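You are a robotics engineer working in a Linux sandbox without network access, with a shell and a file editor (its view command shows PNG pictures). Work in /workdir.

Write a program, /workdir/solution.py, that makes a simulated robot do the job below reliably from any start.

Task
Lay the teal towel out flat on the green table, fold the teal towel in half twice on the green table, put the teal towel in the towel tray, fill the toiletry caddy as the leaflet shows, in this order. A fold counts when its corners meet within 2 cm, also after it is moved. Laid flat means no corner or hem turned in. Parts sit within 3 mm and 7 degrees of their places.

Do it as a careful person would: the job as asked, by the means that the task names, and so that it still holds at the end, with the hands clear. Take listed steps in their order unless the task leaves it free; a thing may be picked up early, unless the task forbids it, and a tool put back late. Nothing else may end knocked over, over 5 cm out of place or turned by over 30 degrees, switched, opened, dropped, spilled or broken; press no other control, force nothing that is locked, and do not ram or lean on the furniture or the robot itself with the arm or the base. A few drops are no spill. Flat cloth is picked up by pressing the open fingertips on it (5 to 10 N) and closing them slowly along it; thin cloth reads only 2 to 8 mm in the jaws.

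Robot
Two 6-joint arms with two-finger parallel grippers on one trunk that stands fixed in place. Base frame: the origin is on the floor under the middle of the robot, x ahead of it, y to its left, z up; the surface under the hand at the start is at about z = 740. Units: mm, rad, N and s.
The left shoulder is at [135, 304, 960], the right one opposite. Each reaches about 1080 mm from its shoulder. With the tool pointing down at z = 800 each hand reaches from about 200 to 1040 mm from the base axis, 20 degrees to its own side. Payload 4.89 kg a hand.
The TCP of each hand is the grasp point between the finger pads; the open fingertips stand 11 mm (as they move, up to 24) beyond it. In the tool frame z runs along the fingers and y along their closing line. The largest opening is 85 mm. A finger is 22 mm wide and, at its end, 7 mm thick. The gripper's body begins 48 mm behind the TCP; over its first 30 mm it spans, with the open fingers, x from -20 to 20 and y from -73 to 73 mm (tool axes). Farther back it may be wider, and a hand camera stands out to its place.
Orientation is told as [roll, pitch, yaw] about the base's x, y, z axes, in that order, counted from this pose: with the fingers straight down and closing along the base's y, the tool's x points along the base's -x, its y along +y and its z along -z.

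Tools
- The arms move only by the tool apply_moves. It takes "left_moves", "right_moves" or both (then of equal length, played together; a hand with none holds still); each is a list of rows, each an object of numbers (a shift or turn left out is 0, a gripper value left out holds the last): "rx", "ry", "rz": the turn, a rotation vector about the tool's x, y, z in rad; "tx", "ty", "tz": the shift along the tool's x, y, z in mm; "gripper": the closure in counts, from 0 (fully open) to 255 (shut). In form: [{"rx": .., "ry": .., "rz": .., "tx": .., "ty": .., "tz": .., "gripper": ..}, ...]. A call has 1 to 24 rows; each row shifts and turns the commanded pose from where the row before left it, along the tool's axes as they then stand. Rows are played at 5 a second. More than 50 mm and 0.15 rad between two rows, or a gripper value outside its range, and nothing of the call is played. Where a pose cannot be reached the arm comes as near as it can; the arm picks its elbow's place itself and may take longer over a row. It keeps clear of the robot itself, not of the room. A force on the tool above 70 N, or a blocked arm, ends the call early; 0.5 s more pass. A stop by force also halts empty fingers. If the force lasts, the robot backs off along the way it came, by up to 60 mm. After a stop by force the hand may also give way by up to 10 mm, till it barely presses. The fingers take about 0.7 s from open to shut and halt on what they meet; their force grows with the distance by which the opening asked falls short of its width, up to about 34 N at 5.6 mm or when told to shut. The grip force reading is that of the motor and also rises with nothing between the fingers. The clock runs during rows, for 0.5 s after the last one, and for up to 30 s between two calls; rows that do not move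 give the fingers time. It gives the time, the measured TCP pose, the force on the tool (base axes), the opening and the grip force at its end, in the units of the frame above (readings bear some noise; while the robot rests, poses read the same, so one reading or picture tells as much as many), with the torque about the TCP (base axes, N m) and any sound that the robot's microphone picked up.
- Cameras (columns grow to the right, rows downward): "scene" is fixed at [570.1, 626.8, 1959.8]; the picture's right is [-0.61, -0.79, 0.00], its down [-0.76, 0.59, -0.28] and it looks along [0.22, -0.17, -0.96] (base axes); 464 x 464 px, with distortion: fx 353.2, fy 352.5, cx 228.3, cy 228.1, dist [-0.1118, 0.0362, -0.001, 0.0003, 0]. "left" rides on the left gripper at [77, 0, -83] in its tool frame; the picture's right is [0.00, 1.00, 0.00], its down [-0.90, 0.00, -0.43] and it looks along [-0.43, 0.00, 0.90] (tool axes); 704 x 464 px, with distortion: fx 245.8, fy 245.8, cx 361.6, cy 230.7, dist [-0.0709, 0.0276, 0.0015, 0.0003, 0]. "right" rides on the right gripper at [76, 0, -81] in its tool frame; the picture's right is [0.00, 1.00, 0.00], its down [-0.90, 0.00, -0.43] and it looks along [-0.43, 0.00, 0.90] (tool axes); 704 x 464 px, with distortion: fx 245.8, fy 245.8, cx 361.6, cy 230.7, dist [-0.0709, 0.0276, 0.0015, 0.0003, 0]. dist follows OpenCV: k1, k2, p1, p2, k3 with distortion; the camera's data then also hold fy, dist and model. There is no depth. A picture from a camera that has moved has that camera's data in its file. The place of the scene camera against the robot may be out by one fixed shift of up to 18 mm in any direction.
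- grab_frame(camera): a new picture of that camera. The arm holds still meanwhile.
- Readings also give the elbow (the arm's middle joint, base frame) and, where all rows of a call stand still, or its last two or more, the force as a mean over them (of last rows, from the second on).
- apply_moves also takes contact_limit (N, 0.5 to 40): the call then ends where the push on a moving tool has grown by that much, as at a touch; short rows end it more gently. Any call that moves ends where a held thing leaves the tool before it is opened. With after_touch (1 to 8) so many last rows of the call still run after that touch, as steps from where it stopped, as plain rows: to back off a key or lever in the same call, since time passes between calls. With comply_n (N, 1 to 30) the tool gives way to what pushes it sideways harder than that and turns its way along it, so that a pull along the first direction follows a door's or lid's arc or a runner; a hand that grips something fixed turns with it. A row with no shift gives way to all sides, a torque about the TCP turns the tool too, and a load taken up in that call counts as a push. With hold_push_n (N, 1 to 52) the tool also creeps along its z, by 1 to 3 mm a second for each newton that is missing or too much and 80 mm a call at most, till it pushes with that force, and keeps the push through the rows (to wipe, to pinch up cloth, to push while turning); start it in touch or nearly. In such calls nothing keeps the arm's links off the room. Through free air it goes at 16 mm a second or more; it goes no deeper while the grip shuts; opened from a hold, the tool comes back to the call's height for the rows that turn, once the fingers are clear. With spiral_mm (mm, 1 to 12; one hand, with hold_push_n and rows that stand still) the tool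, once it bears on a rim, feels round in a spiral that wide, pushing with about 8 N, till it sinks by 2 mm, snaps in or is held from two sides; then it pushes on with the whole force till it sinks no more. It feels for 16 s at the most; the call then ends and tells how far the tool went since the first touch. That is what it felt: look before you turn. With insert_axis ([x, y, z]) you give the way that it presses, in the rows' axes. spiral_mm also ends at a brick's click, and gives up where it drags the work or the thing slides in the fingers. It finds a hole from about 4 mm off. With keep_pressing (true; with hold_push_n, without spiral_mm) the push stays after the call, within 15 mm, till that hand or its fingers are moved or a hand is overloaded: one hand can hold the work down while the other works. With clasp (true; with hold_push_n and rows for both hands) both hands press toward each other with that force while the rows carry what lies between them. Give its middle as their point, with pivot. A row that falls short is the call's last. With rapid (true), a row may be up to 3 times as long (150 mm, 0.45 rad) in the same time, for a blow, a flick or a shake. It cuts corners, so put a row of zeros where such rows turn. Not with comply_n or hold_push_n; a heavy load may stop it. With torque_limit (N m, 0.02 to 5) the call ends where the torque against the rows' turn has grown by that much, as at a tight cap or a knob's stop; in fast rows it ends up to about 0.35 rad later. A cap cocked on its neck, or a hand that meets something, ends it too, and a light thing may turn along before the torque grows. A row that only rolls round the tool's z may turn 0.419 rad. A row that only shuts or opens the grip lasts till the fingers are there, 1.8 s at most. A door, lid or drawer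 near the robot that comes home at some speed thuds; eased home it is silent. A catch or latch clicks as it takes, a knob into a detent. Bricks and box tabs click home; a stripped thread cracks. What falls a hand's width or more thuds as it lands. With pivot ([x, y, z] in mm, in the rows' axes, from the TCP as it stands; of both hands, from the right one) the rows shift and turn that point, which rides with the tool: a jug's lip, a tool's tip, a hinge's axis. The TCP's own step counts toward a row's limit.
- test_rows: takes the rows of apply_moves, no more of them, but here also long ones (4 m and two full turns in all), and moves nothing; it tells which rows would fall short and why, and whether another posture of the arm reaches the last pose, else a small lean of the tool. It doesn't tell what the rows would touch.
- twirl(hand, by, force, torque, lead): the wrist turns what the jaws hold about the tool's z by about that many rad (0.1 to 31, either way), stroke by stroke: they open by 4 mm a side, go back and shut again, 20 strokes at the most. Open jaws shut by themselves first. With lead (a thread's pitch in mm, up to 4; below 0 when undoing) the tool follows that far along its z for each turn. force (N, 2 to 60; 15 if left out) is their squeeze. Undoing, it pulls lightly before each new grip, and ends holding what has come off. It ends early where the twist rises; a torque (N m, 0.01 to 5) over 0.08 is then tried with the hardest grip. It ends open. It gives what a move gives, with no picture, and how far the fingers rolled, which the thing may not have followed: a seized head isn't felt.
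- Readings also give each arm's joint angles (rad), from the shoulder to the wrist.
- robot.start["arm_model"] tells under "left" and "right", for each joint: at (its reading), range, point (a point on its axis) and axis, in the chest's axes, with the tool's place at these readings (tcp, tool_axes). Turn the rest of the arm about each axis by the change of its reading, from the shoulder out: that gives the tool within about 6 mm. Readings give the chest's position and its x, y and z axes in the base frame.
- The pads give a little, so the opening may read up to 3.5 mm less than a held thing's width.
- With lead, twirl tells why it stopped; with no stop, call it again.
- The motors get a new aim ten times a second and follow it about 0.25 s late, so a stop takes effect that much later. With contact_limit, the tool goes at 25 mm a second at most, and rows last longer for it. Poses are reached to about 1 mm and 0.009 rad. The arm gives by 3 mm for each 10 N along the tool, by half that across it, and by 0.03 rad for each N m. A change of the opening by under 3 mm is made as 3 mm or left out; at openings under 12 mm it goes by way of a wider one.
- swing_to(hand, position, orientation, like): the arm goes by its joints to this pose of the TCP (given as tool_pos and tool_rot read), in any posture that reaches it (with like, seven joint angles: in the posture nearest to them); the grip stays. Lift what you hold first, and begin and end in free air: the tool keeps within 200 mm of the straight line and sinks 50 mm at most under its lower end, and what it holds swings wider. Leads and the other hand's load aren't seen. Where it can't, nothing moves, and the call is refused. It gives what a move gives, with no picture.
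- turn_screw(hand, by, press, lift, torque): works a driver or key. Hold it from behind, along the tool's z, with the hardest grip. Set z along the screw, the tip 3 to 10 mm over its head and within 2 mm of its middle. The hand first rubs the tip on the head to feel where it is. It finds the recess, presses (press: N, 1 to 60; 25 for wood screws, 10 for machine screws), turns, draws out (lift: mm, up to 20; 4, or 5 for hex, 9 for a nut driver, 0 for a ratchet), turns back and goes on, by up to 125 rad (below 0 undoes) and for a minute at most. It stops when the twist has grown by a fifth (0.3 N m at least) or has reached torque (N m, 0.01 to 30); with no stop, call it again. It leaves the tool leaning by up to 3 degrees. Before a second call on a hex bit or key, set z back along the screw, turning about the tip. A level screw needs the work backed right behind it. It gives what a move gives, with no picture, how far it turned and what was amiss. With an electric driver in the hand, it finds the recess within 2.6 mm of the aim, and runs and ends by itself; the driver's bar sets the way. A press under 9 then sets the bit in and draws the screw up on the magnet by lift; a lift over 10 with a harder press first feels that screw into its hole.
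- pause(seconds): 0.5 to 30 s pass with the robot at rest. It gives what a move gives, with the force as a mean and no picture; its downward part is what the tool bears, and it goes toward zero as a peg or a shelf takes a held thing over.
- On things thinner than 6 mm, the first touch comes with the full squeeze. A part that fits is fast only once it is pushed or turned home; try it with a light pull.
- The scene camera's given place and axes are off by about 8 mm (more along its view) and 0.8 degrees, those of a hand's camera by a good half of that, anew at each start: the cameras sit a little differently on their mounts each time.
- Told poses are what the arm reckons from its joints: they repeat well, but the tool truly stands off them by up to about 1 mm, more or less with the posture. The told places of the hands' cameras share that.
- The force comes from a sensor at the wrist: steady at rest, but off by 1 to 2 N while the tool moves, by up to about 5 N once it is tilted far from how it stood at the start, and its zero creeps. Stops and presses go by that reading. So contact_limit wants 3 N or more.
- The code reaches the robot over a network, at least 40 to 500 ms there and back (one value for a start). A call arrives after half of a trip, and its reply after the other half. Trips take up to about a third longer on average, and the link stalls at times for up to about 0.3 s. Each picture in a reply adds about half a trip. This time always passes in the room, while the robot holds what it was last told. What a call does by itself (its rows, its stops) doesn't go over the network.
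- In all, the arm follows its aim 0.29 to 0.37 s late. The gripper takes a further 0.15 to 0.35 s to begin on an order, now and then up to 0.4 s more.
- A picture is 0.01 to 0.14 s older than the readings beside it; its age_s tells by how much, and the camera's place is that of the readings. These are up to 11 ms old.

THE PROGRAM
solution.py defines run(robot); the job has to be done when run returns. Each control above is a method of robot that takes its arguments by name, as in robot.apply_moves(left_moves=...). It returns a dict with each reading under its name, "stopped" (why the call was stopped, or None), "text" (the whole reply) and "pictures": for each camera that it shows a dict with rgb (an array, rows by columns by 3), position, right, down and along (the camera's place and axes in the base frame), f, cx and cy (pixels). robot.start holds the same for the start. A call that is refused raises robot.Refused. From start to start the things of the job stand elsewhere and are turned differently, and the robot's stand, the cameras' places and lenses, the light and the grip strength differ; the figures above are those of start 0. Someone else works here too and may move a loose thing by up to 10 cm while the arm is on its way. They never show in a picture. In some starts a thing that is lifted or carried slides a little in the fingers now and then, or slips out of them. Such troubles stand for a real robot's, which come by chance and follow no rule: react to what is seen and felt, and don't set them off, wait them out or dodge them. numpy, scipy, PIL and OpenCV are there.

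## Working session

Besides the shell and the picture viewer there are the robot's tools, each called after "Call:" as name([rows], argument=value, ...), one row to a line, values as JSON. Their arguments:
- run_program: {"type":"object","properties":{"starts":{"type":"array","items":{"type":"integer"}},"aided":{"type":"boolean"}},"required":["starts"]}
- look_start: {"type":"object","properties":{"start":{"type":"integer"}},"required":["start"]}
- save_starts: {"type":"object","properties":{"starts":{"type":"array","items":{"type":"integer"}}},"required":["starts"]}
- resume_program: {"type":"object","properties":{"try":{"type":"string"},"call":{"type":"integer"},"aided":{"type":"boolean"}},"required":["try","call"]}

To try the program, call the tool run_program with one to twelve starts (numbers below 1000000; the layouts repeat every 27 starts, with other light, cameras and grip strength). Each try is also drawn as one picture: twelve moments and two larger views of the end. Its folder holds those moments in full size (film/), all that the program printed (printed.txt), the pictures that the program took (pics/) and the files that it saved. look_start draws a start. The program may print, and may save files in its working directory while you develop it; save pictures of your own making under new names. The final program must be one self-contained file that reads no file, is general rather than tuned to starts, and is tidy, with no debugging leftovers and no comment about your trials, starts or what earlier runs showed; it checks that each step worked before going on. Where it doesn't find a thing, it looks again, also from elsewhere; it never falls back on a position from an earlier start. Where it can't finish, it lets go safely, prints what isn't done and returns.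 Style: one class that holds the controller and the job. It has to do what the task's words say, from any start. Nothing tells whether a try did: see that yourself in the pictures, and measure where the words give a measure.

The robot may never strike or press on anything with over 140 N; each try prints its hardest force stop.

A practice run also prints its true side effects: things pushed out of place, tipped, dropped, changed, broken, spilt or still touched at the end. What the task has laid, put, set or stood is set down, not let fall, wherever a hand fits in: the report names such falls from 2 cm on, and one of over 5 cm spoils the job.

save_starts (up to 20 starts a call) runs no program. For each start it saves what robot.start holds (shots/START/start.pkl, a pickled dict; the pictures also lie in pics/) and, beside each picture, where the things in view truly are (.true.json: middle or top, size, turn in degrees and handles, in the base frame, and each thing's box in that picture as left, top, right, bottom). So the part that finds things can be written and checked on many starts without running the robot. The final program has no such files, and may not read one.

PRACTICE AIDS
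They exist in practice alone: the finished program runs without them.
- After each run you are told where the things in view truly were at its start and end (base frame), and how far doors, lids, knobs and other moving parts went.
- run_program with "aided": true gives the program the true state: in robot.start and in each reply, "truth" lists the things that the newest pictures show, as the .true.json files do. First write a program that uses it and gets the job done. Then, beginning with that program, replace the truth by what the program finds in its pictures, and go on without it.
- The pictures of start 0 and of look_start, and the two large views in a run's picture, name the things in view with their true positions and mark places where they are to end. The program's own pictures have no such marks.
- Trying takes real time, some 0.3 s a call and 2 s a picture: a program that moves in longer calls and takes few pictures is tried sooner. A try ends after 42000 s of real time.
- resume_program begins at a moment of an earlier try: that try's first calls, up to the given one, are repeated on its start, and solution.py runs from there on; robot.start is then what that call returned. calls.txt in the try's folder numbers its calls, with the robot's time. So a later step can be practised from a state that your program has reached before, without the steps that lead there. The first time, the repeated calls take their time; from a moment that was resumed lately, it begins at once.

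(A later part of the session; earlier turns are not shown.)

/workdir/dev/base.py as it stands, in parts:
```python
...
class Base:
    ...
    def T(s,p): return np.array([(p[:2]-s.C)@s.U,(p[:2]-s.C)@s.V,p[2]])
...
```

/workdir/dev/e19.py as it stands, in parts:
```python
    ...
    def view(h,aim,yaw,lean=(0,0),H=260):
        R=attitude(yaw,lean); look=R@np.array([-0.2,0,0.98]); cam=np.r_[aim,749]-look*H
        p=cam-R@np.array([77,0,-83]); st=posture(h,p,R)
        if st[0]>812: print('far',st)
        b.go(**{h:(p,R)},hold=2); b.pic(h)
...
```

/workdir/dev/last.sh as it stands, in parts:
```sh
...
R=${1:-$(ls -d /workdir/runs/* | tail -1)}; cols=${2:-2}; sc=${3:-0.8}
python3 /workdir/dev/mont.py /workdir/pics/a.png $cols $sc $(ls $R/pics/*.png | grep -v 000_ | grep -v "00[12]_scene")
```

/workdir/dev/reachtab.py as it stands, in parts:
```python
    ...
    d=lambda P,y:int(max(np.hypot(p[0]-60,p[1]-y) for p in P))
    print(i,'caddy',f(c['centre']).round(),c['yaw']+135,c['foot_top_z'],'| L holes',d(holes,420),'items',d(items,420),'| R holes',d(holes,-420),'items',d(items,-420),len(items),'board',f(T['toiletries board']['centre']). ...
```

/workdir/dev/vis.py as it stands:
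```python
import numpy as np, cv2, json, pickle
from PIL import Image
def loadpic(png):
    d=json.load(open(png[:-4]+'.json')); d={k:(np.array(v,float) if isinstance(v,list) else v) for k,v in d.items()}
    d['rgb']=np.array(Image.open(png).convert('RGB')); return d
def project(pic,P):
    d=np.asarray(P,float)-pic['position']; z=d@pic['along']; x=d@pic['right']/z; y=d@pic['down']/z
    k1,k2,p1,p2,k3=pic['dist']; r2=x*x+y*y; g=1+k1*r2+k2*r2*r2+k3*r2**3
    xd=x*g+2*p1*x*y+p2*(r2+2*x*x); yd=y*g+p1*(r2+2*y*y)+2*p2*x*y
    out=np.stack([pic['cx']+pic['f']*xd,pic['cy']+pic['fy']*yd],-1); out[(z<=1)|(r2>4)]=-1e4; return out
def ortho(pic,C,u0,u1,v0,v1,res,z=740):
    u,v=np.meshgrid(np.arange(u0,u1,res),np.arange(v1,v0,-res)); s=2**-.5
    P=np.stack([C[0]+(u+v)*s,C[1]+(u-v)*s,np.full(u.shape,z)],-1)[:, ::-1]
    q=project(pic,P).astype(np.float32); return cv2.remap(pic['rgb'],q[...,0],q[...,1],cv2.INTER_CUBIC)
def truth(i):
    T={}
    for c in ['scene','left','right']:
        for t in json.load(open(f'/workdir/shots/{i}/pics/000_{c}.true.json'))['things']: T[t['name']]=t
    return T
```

View /workdir/pics/a.png

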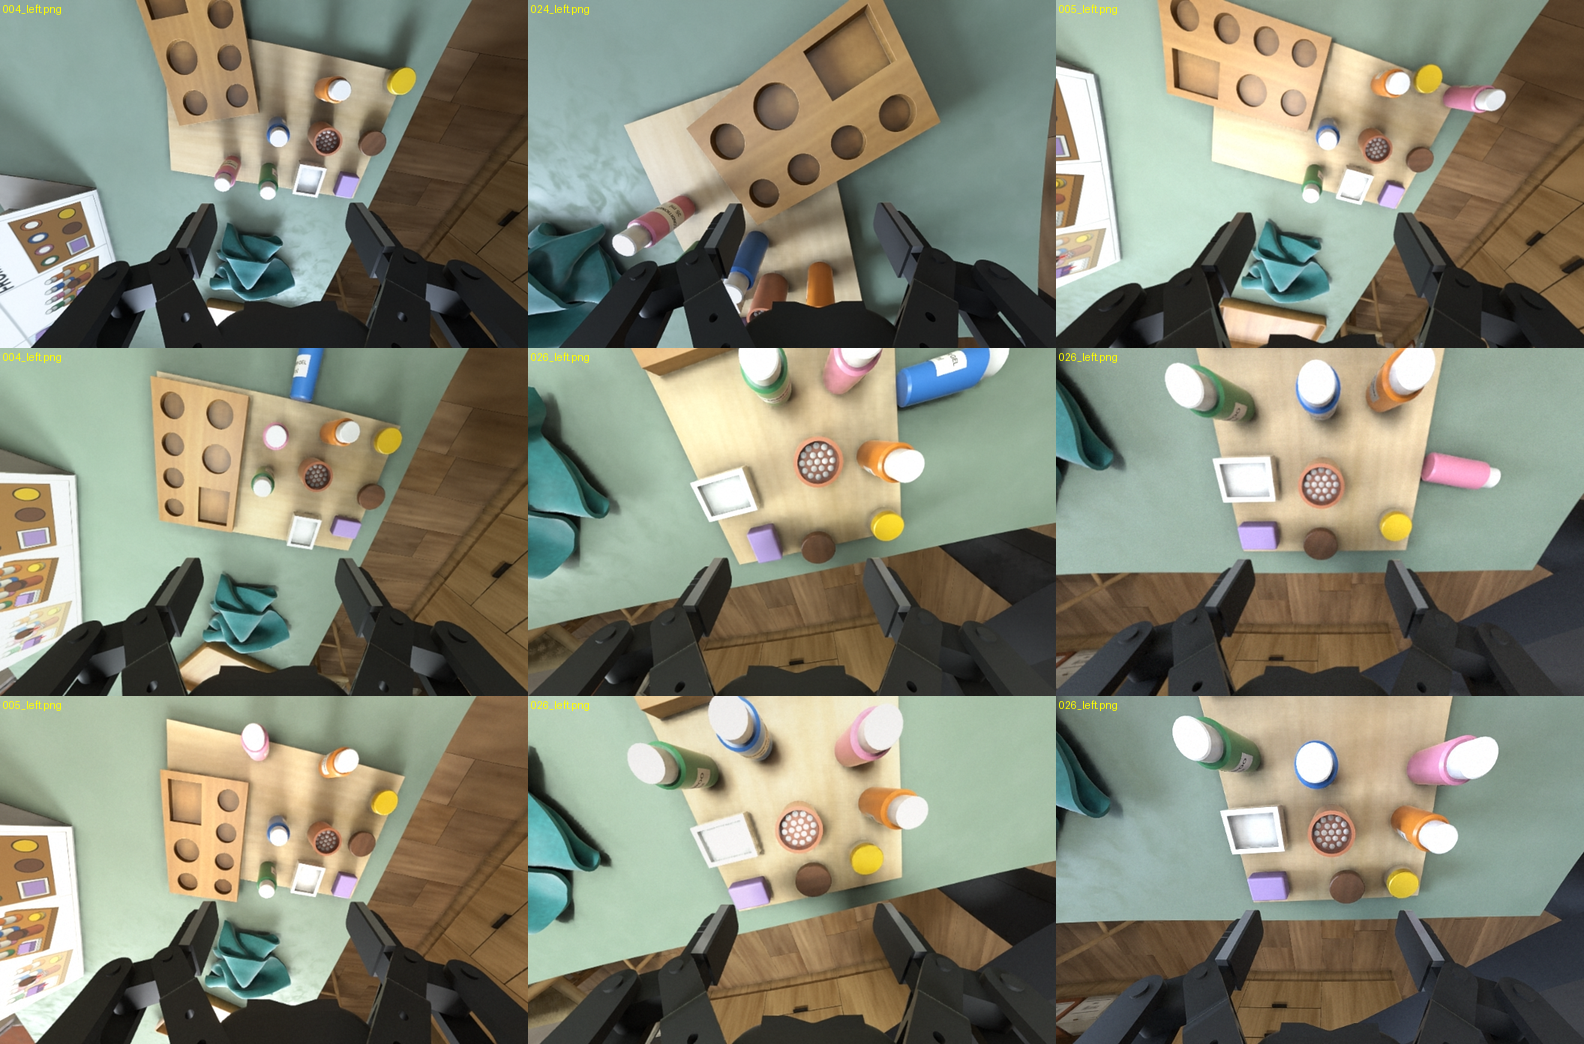

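View /workdir/pics/b.png

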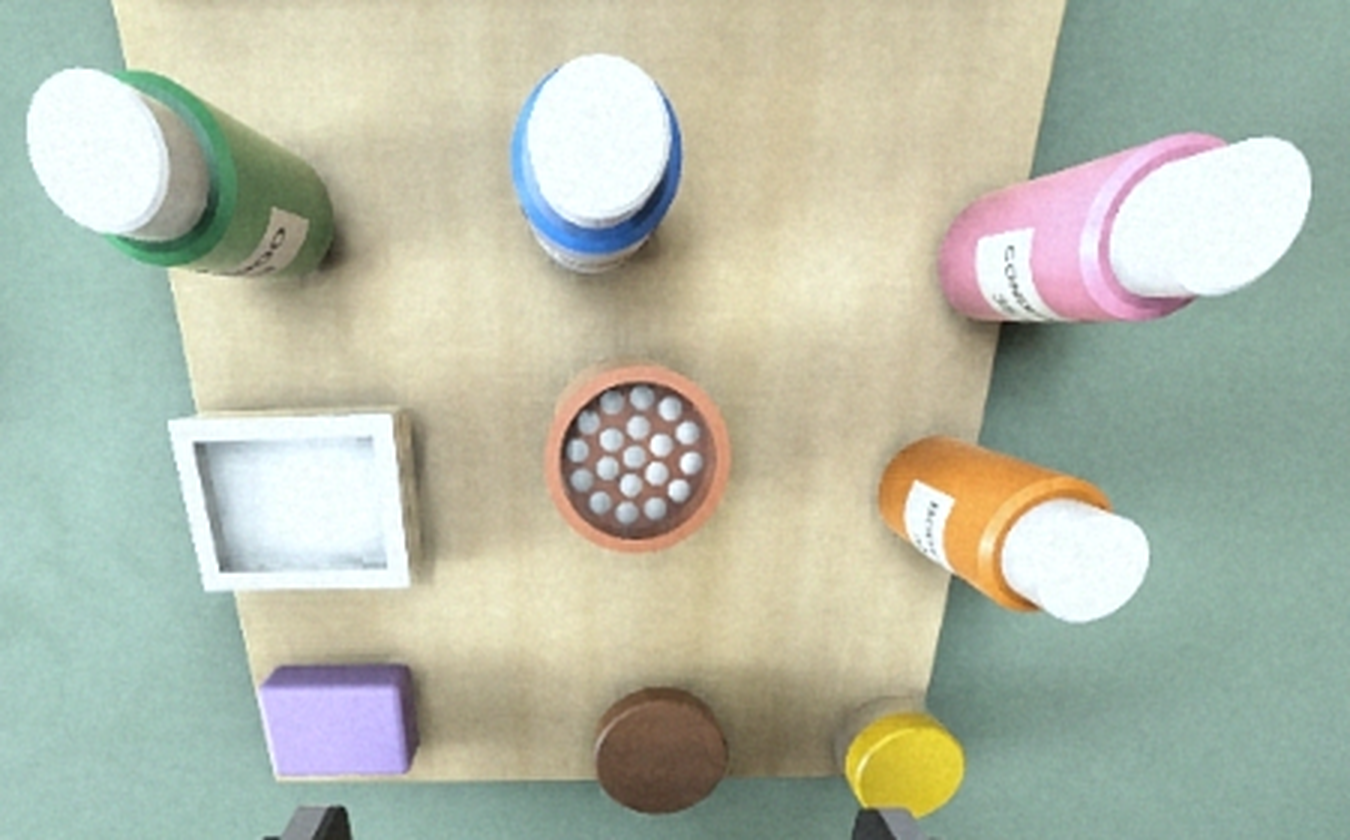

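```bash
cd /workdir; cat > dev/t1.py <<'E'
import sys,glob; sys.path.insert(0,'dev')
from vis import *
import math
outs=[]
for st,k in ((0,7),(0,6),(6,7)):
    fs=sorted(glob.glob(f'runs/021_start{st}/pics/*_left.png'))[-10:]
    p=loadpic(fs[k]); c=truth(st)['toiletry caddy']; a=math.radians(c['yaw']); ex=np.array([math.cos(a),math.sin(a),0]); ey=np.array([-ex[1],ex[0],0])
    x,y=np.meshgrid(np.arange(-120,120,0.25),np.arange(75,-75,-0.25))
    P=np.r_[c['centre'][:2],769]+x[...,None]*ex+y[...,None]*ey
    q=project(p,P).astype(np.float32); im=cv2.remap(p['rgb'],q[...,0],q[...,1],cv2.INTER_CUBIC)
    for g in range(0,960,40): im[:8,g]=0
    for g in range(20,600,40): im[g,:8]=0
    outs.append(im)
Image.fromarray(np.vstack(outs[:2])).save('pics/a.png')
E
python3 dev/t1.py; cat runs/021_start0/pics/024_left.json; python3 - <<'E'
import pickle
d=pickle.load(open('/workdir/shots/0/start.pkl','rb'))
print([ (k,type(v).__name__) for k,v in d['pictures']['left'].items()])
E
```

```text
{"position": [647.5, 136.5, 937.3], "right": [-0.7095, -0.6997, -0.0834], "down": [-0.6934, 0.6721, 0.2597], "along": [-0.1257, 0.2422, -0.962], "f": 245.8, "cx": 361.6, "cy": 230.7, "fy": 245.8, "dist": [-0.0709, 0.0276, 0.0015, 0.0003, 0], "model": "radial", "age_s": 0.114}[('position', 'ndarray'), ('right', 'ndarray'), ('down', 'ndarray'), ('along', 'ndarray'), ('f', 'float'), ('cx', 'float'), ('cy', 'float'), ('fy', 'float'), ('dist', 'ndarray'), ('model', 'str'), ('age_s', 'float'), ('rgb', 'ndarray')]
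```

View /workdir/pics/a.png

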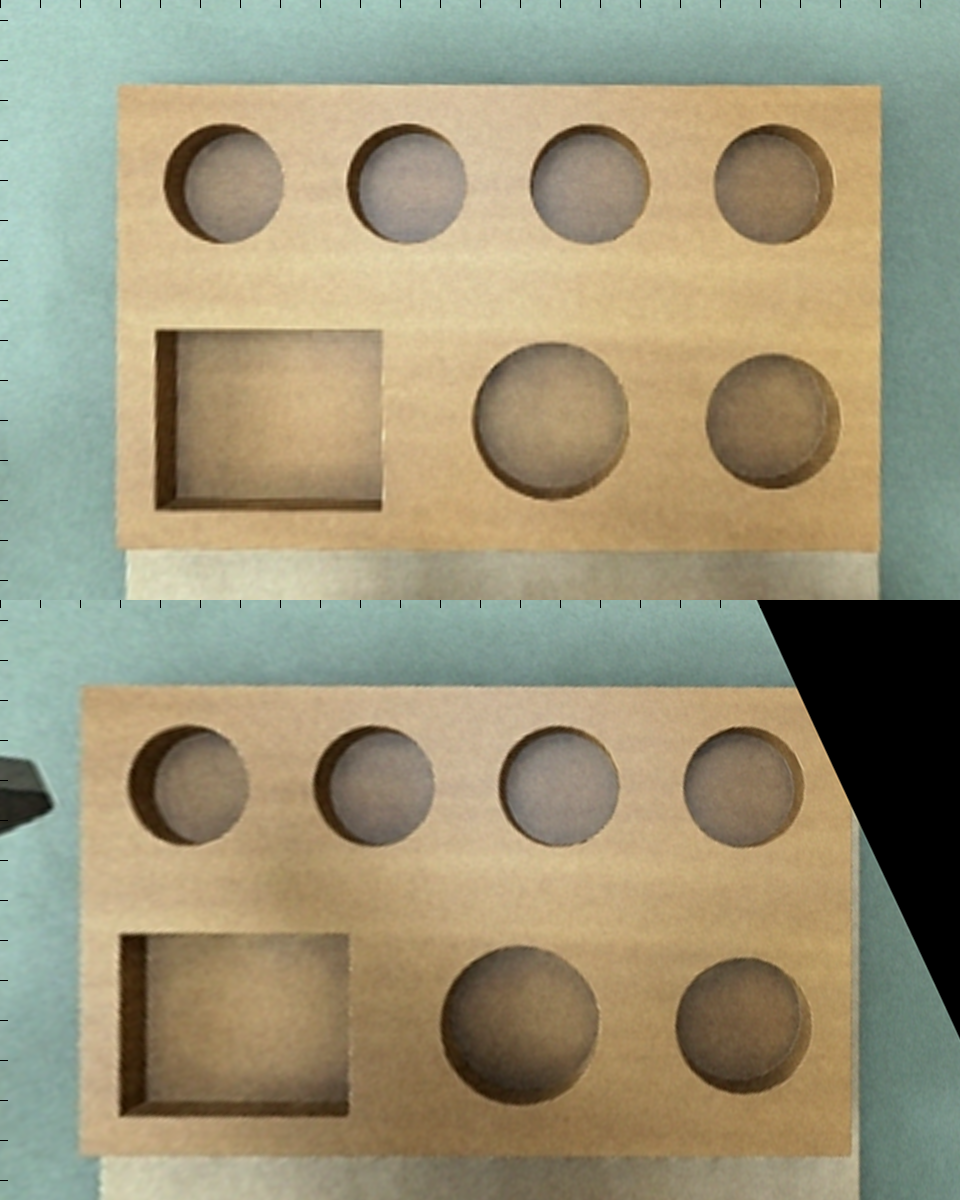

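```bash
mkdir -p /workdir/src; cd /workdir; cat > dev/v1.py <<'E'
import math, glob, sys, time, json, pickle
import numpy as np, cv2
from scipy import ndimage, optimize
from scipy.spatial.transform import Rotation
sys.path.insert(0,'/workdir/dev')
from vis import loadpic, truth
from PIL import Image

def unit(a): return np.stack([np.cos(a), np.sin(a)], -1)
def turned(xy, a):
    c, s = math.cos(a), math.sin(a)
    return np.asarray(xy) @ np.array([[c, s], [-s, c]])
def lift(xy, z):
    xy=np.asarray(xy,float)
    return np.concatenate([xy, np.broadcast_to(z, xy.shape[:-1])[..., None]], -1)
def project(view, points):
    local = (points - view['position']) @ view['axes'].T
    depth = np.maximum(local[..., 2], 1e-3)
    x, y = local[..., 0] / depth, local[..., 1] / depth
    k1, k2, p1, p2, k3 = view['dist']
    r2 = x * x + y * y
    gain = 1 + k1 * r2 + k2 * r2 ** 2 + k3 * r2 ** 3
    pixels = np.stack([view['cx'] + view['f'] * (x * gain + 2 * p1 * x * y + p2 * (r2 + 2 * x * x)),
                       view['cy'] + view['fy'] * (y * gain + 2 * p2 * x * y + p1 * (r2 + 2 * y * y))], -1)
    return np.where(r2[..., None] < 4, pixels, -1e4)
def sample(view, image, points):
    pixels = project(view, points).astype(np.float32)
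    flat = pixels.reshape(-1, pixels.shape[-2], 2)
    values = cv2.remap(image, flat, None, cv2.INTER_LINEAR, borderMode=cv2.BORDER_CONSTANT, borderValue=(np.nan,) * 4)
    return values.reshape(pixels.shape[:-1] + image.shape[2:])
def remounted(view, error):
    axes = view['told axes']
    return dict(view, position=view['told position'] + error[:3] @ axes, axes=Rotation.from_rotvec(error[3:]).as_matrix() @ axes)
def gripper_mask(view, opening):
    told=dict(view,position=np.array([77.,0,-83]),axes=np.array([[0,1,0],[-.902,0,-.431],[-.431,0,.902]]))
    w, tip = opening / 2, 23 - 12 * (opening / 85) ** 2
    mask = np.zeros(view['rgb'].shape[:2], np.uint8)
    finger = [(w - 5, tip + 6), (w + 16, tip + 6), (w - 5, tip - 45), (w + 44, tip - 44), (85, -62), (25, -62)]
    for part in (finger, [(-y, z) for y, z in finger], [(y, z) for y in (-45, 45) for z in (-42, -60)]):
        pts = project(told, np.array([(x, y, z) for y, z in part for x in (-16, 16)], float))
        cv2.fillConvexPoly(mask, cv2.convexHull(pts[pts[:,0]>-1e3].astype(np.int32)), 1)
    return mask > 0
def load(png, opening=85):
    p=loadpic(png); v=dict(p); v['told axes']=np.array([p['right'],p['down'],p['along']]); v['told position']=p['position']
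    v=remounted(v,np.zeros(6))
    log=np.log(cv2.GaussianBlur(p['rgb'].astype(np.float32),(0,0),0.7)+6)
    if 'scene' not in png: log[gripper_mask(v,opening)]=np.nan
    v['log']=log; v['grey']=log.mean(2); return v
def views(st,run='021'): return [load(f) for f in sorted(glob.glob(f'/workdir/runs/{run}_start{st}/pics/*_left.png'))[-10:]]
def ring(centre, radius, n):
    normals = unit(np.arange(n) * 2 * math.pi / n)
    return np.asarray(centre) + radius * normals, normals
def box(centre, size, n):
    t = (np.arange(n) + .5) / n * 1.6 - .8
    normals = np.repeat(unit(np.arange(4) * math.pi / 2), n, 0)
    return np.asarray(centre) + (normals + np.tile(t, 4)[:, None] * turned(normals, math.pi / 2)) * np.asarray(size) / 2, normals
GEO=np.array([-72,35,31.4,-24,35,31.4,24,35,31.4,72,35,31.4,14,-27,41.4,72,-27,35.4,-60,-27,59.4,47.4])
def caddy_edges(g=GEO,n=24):
    parts=[ring(g[i:i+2],g[i+2]/2,n) for i in range(0,18,3)]+[box(g[18:20],g[20:22],n//3)]
    return np.vstack([p for p,_ in parts]),np.vstack([p for _,p in parts])
def grid(centre, half, res):
    t=np.arange(-half,half+res/2,res); return np.stack(np.meshgrid(t,t),-1)+centre
def search_caddy(view, centre, half=300, res=2.0):
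    xy=grid(centre,half,res); im=sample(view,view['grey'],lift(xy,769))
    gy,gx=np.gradient(im); size=np.hypot(gx,gy)+0.04
    gx,gy=(cv2.GaussianBlur(np.nan_to_num(g/size),(0,0),1.0) for g in (gx,gy))
    P,N=caddy_edges(n=36); best=(-1,)
    for yaw in np.arange(0,2*math.pi,math.radians(3)):
        k=np.zeros((2,111,111),np.float32); c=np.round(turned(P,yaw)/res).astype(int)+55; n=turned(N,yaw)
        for a in (0,1): np.add.at(k[a],(c[:,1],c[:,0]),n[:,a]/len(P))
        s=cv2.filter2D(gx,-1,k[0],borderType=cv2.BORDER_CONSTANT)+cv2.filter2D(gy,-1,k[1],borderType=cv2.BORDER_CONSTANT)
        i=np.unravel_index(s.argmax(),s.shape)
        if s[i]>best[0]: best=(s[i],np.r_[xy[i],yaw])
    return best
def find_edges(view, image, points, normals, reach):
    steps=np.arange(-reach-.5,reach+.51,0.25)
    profile=sample(view,image,points[:,None]+steps[:,None]*normals[:,None])
    ok=np.isfinite(profile).all(1)
    slope=ndimage.gaussian_filter1d(np.nan_to_num(profile),2,axis=1,order=1,mode='nearest')*4
    k=slope[:,2:-2].argmax(1)+2; r=np.arange(len(k)); a,b,c=slope[r,k-1],slope[r,k],slope[r,k+1]
    ok&=(b>=a)&(b>=c)&(b>0.015)
    off=steps[k]+0.25*np.clip((a-c)/(2*(a-2*b+c)-1e-9),-1,1)
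    return off,ok,b
def on_plane(view,pix,z):
    K=np.array([[view['f'],0,view['cx']],[0,view['fy'],view['cy']],[0,0,1]])
    xy=cv2.undistortPointsIter(np.asarray(pix,float).reshape(-1,1,2),K,view['dist'],None,None,(3,20,1e-8)).reshape(-1,2)
    d=lift(xy,1.0)@view['axes']
    return view['position']+d*((z-view['position'][2])/d[:,2])[:,None]
def calibrate(V,pose,free_geo=False,verbose=False):
    x=np.r_[np.zeros(6),pose,769,GEO]; nx=len(x) if free_geo else 10
    for reach in (9,5,3,2,1.5,1.5):
        def model(x):
            P,N=caddy_edges(x[10:]); return lift(turned(P,x[8])+x[6:8],x[9]),lift(turned(N,x[8]),0)
        P,N=model(x); obs=[]
        for v in V:
            w=remounted(v,x[:6]); off,ok,b=find_edges(w,v['grey'],P,N,reach)
            q=project(w,P+off[:,None]*N); t=project(w,P+off[:,None]*N+0.1*np.cross(N,[0,0,1]))-q
            n=turned(t,math.pi/2)/(np.linalg.norm(t,axis=1)[:,None]+1e-9)
            obs.append((ok,q[ok],n[ok]))
        x0=x.copy()
        def res(y):
            x=np.r_[y,x0[nx:]]; P,_=model(x)
            r=[((project(remounted(v,x[:6]),P[ok])-q)*n).sum(1) for v,(ok,q,n) in zip(V,obs)]
            pr=[x[:3]/8,x[3:6]/0.015,[(x[9]-769)/3]]
            if free_geo: d=x[10:]-GEO; pr+=[[d[0]+d[9],d[1]+d[10]+d[13]+d[16],d[1]-d[10]]]
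            return np.concatenate(r+pr)
        s=optimize.least_squares(res,x[:nx],loss='cauchy',f_scale=reach/4,x_scale='jac'); x=np.r_[s.x,x0[nx:]]
    r=s.fun
    return x,np.median(abs(r)),[int(o[0].sum()) for o in obs]
if __name__=='__main__':
    np.set_printoptions(precision=2,suppress=True,linewidth=200)
    out={}
    for st in [0,1,2,3,4,5,6,7,8,9,12,13]:
        V=views(st); T=truth(st); t=time.time()
        s,pose=search_caddy(V[0],np.array(T['toiletries board']['centre'][:2])); t1=time.time()-t
        x,m,n=calibrate(V[:8],pose,free_geo=True); c=T['toiletry caddy']
        print(st,'%.2f %.1fs %.1fs'%(s,t1,time.time()-t-t1),'mount',x[:3],np.degrees(x[3:6]),'err',x[6:8]-c['centre'][:2],'%.1f'%((math.degrees(x[8])-c['yaw']+180)%360-180),'z %.1f'%x[9],'res %.2f'%m,n)
        out[st]=x
    print(np.mean([x[10:] for x in out.values()],0)); print(np.std([x[10:] for x in out.values()],0))
    pickle.dump(out,open('/workdir/dev/cal021.pkl','wb'))
    v=V[0]; im=v['rgb'].copy(); im[np.isnan(v['grey'])]//=2; im[np.isnan(v['grey'])]+=np.uint8([100,0,0]); Image.fromarray(im).save('/workdir/pics/a.png')
E
python3 dev/v1.py
```

```text
0 0.51 0.9s 1.0s mount [ -4.55  -3.34 -10.21] [-0.02  0.04  0.29] err [ 1.13 -0.72] 0.1 z 769.0 res 0.18 [176, 124, 169, 142, 174, 174, 174, 176]
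1 0.51 1.0s 1.9s mount [3.58 6.59 2.32] [-0.31  0.01 -0.15] err [-0.01  0.08] -0.4 z 767.8 res 0.15 [170, 100, 165, 142, 172, 150, 167, 173]
2 0.41 0.9s 1.3s mount [-5.86  0.87 -1.55] [ 0.41  0.35 -0.49] err [ 0.73 -0.25] 0.1 z 768.2 res 0.16 [125, 78, 161, 119, 153, 104, 173, 176]
3 0.43 0.9s 0.8s mount [-3.33  0.21  3.19] [-0.01  0.15 -0.5 ] err [0.24 0.69] -0.5 z 768.1 res 0.23 [176, 105, 165, 158, 174, 175, 162, 173]
4 0.52 0.9s 0.6s mount [ 0.08  0.95 -3.56] [-0.09 -0.12  0.4 ] err [ 0.22 -0.02] -0.1 z 768.6 res 0.18 [176, 108, 176, 148, 176, 167, 170, 176]
5 0.55 0.9s 0.7s mount [ 0.79 -1.55  0.81] [-0.1  -0.3   0.21] err [ 0.16 -0.51] -0.1 z 768.7 res 0.17 [176, 112, 151, 158, 176, 176, 169, 172]
6 0.56 0.9s 0.6s mount [ 0.97 -0.83 -1.26] [0.44 0.45 0.33] err [-0.53  0.04] -0.1 z 769.0 res 0.23 [176, 114, 154, 162, 176, 172, 166, 173]
7 0.52 0.9s 0.7s mount [ 0.09 -3.91  1.79] [0.04 0.49 0.05] err [-0.27  0.58] -0.1 z 768.8 res 0.16 [176, 103, 176, 145, 172, 176, 167, 176]
8 0.54 0.9s 0.7s mount [ 2.31  0.94 -7.45] [ 0.18 -0.51 -0.13] err [ 0.73 -0.16] -0.1 z 768.7 res 0.21 [176, 116, 165, 155, 176, 170, 171, 176]
9 0.41 0.9s 0.7s mount [ 1.37 -2.57  6.93] [ 0.22 -0.12  0.02] err [-0.41 -0.73] 0.2 z 768.6 res 0.16 [170, 85, 147, 121, 156, 152, 172, 166]
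12 0.53 0.9s 0.9s mount [-7.38  0.42 -3.31] [-0.01  0.11  0.33] err [ 0.7  -0.01] 0.5 z 768.9 res 0.16 [168, 157, 138, 176, 176, 176, 173, 174]
13 0.54 0.9s 0.8s mount [ 5.82 -3.04 -1.44] [0.15 0.24 0.07] err [-0.7  0.2] 0.0 z 767.6 res 0.23 [176, 107, 159, 151, 176, 171, 167, 176]
[-72.06  35.02  30.88 -23.98  34.99  30.99  24.04  34.98  31.09  72.06  35.03  31.04  14.05 -27.01  41.1   72.1  -27.04  35.09 -59.88 -27.07  59.02  47.44]
[0.14 0.06 0.2  0.06 0.07 0.17 0.09 0.07 0.18 0.14 0.05 0.19 0.07 0.07 0.19 0.16 0.05 0.2  0.48 0.07 0.91 0.19]
```

View /workdir/pics/a.png

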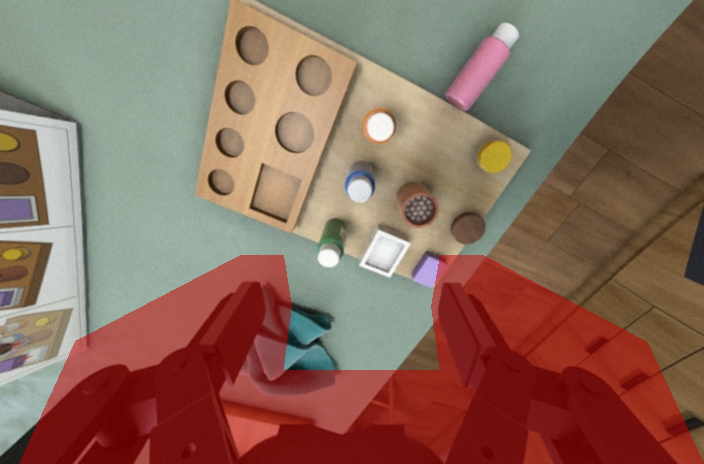

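```bash
cd /workdir; cat > dev/v2.py <<'E'
from v1 import *
np.set_printoptions(precision=2,suppress=True,linewidth=200)
cal=pickle.load(open('/workdir/dev/cal021.pkl','rb'))
U=np.array([1,1])/2**.5; Vv=np.array([1,-1])/2**.5
def feat(l): return np.stack([l[...,0]-l[...,1],l[...,2]-l[...,1],l[...,1]],-1)
S={}; 
for st in cal:
    V=[remounted(v,cal[st][:6]) for v in views(st)]; T=truth(st); C=np.array(T['green table']['top'][:2])
    tabs=[]
    for v in V:
        g=grid(np.array(T['toiletries board']['centre'][:2]),330,10); tv=(g-C)@Vv; 
        f=feat(sample(v,v['log'],lift(g,740)))[(tv>-400)&(tv<80)&((abs((g-C)@U+330)>130)|(tv>0))&((g-C)@U>-630)]; tab=np.nanmedian(f,0); tabs.append(tab)
        def add(n,P):
            x=feat(sample(v,v['log'],P.reshape(1,-1,3)))[0]; x=x[np.isfinite(x[:,0])]
            if len(x): S.setdefault(n,[]).append(np.median(x,0)-tab)
        for n,t in T.items():
            if 'foot_top_z' not in t: continue
            c=np.array(t['centre'][:2]); z0,z1=t['foot_top_z']
            if 'bottle' in n:
                if z1<800: add(n+' lying',lift(ring(c,6,8)[0],755)); continue
                add('cap',lift(ring(c,6,8)[0],z1))
                if np.hypot(*(v['position'][:2]-c))>70: add(n,np.array([np.r_[c,z0+h] for h in range(5,55,4)]))
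            elif n=='cotton bud pot': add('pot rim',lift(ring(c,18.5,20)[0],z1))
            elif n=='toiletry caddy': add(n,lift(turned(np.array([[x,5] for x in range(-80,80,10)]),math.radians(t['yaw']))+c,z1))
            elif n=='toiletries board': add(n,lift(grid(c,70,10),z1))
            else: add(n,lift(ring(c,8,12)[0],z1))
        add('towel',lift(grid(np.array(T['teal towel']['centre'][:2]),40,10),765))
    tabs=np.array(tabs); print(st,'table',tabs.mean(0),tabs.std(0))
for n,x in S.items():
    x=np.array(x); print('%-26s'%n,len(x),'R/G',np.percentile(x[:,0],[3,50,97]),'B/G',np.percentile(x[:,1],[3,50,97]),'G',np.percentile(x[:,2],[3,50,97]))
E
cd dev; python3 v2.py 2>&1 | grep -v Warn
```

```text
0 table [-0.18 -0.06  5.2 ] [0.   0.01 0.06]
1 table [-0.12 -0.11  5.12] [0.   0.01 0.05]
2 table [-0.16 -0.04  5.01] [0.   0.01 0.07]
3 table [-0.13 -0.12  5.3 ] [0.   0.01 0.05]
4 table [-0.11 -0.14  5.13] [0.   0.01 0.08]
5 table [-0.14 -0.12  5.2 ] [0.   0.01 0.08]
6 table [-0.13 -0.12  5.18] [0.   0.01 0.06]
7 table [-0.14 -0.05  5.12] [0.   0.01 0.06]
8 table [-0.11 -0.1   5.22] [0.   0.   0.07]
9 table [-0.12 -0.08  5.25] [0.   0.01 0.05]
12 table [-0.09 -0.13  5.23] [0.   0.01 0.04]
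13 table [-0.13 -0.08  5.14] [0.   0.   0.03]
toiletry caddy             107 R/G [0.25 0.33 0.37] B/G [-0.36 -0.26 -0.14] G [-0.11  0.03  0.18]
cap                        364 R/G [0.09 0.12 0.16] B/G [0.05 0.1  0.14] G [0.   0.34 0.51]
shampoo bottle             90 R/G [-0.3  -0.06  0.24] B/G [-0.4  -0.24 -0.02] G [-0.76 -0.47  0.09]
body lotion bottle         106 R/G [0.14 0.54 0.68] B/G [-0.8  -0.54  0.06] G [-0.88 -0.28  0.25]
soap dish                  98 R/G [0.09 0.12 0.14] B/G [0.06 0.1  0.14] G [0.01 0.34 0.47]
lavender soap              99 R/G [0.21 0.24 0.28] B/G [0.28 0.38 0.47] G [-0.62  0.04  0.2 ]
pot rim                    107 R/G [0.38 0.49 0.57] B/G [-0.22 -0.15 -0.06] G [-0.72 -0.29 -0.01]
pot lid                    104 R/G [0.32 0.42 0.45] B/G [-0.19 -0.15 -0.03] G [-1.   -0.64 -0.49]
lip balm tin               76 R/G [0.18 0.27 0.31] B/G [-1.36 -1.22 -0.6 ] G [-0.38  0.1   0.29]
toiletries board           120 R/G [0.21 0.23 0.28] B/G [-0.17 -0.11 -0.08] G [-0.51 -0.06  0.13]
towel                      75 R/G [-0.52 -0.39 -0.31] B/G [0.05 0.11 0.13] G [-0.99 -0.32 -0.04]
conditioner bottle         78 R/G [0.19 0.49 0.65] B/G [-0.1   0.18  0.31] G [-0.84 -0.32  0.27]
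shower gel bottle          68 R/G [-0.32 -0.06  0.19] B/G [0.04 0.31 0.54] G [-1.18 -0.72  0.15]
shower gel bottle lying    8 R/G [-0.52 -0.29  0.13] B/G [0.1  0.48 0.58] G [-0.35 -0.16  0.36]
conditioner bottle lying   7 R/G [0.51 0.54 0.59] B/G [0.24 0.27 0.28] G [-0.51 -0.09 -0.02]
```

```bash
cd /workdir; cat > dev/v3.py <<'E'
from v1 import *
cal=pickle.load(open('/workdir/dev/cal021.pkl','rb'))
U=np.array([1,1])/2**.5; Vv=np.array([1,-1])/2**.5
def feat(l): return np.stack([l[...,0]-l[...,1],l[...,2]-l[...,1],l[...,1]],-1)
PAL={'table':(0,0,-.1,(90,130,100)),'towel':(-.39,.11,-.4,(0,150,150)),'board':(.23,-.11,-.1,(200,190,150)),'wood':(.33,-.28,0,(170,130,70)),
'wall':(.38,-.38,-.8,(60,40,0)),
'white':(.12,.10,.3,(255,255,255)),'grey':(.1,.05,-.5,(128,128,128)),'green':(-.27,-.24,-.45,(0,200,0)),'pink':(.53,.22,-.3,(255,100,200)),'blue':(-.33,.5,-.5,(0,60,255)),'orange':(.6,-.62,-.3,(255,130,0)),
'lavender':(.24,.38,0,(170,130,255)),'yellow':(.27,-1.0,.1,(255,255,0)),'terracotta':(.52,-.15,-.25,(255,0,0)),'brown':(.41,-.13,-.68,(110,30,60))}
def prep(st):
    V=[remounted(v,cal[st][:6]) for v in views(st)]; T=truth(st); C=np.array(T['green table']['top'][:2])
    v=V[0]; g=grid(np.array(T['toiletries board']['centre'][:2]),330,10); tv=(g-C)@Vv
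    tab=np.nanmedian(feat(sample(v,v['log'],lift(g,740)))[(tv>-400)&(tv<80)&((abs((g-C)@U+330)>130)|(tv>0))&((g-C)@U>-630)],0)
    for v in V: v['tint']=(feat(v['log'])-tab).astype(np.float32)
    return V,T
if __name__=='__main__':
    ims=[]
    for st,k in ((0,8),(2,0),(3,8),(5,0),(9,0),(13,0),(12,4),(7,8),(1,2)):
        V,T=prep(st); v=V[k]; P=np.array([p[:3] for p in PAL.values()]); col=np.array([p[3] for p in PAL.values()],np.uint8)
        d=(((np.nan_to_num(v['tint'])[...,None,:]-P)*[1,1,.22])**2).sum(-1); ims.append(col[d.argmin(-1)][:330,100:620])
    Image.fromarray(np.vstack([np.hstack(ims[i:i+3]) for i in (0,3,6)])).save('/workdir/pics/a.png')
    a=Image.open('/workdir/runs/021_start0/pics/019_left.png').crop((400,60,600,260)).resize((700,700),Image.LANCZOS)
    b=Image.open('/workdir/runs/021_start0/pics/015_left.png').crop((170,90,370,290)).resize((700,700),Image.LANCZOS)
    Image.fromarray(np.hstack([a,b])).save('/workdir/pics/b.png')
E
cd dev; python3 v3.py
```

```text
(no output)
```

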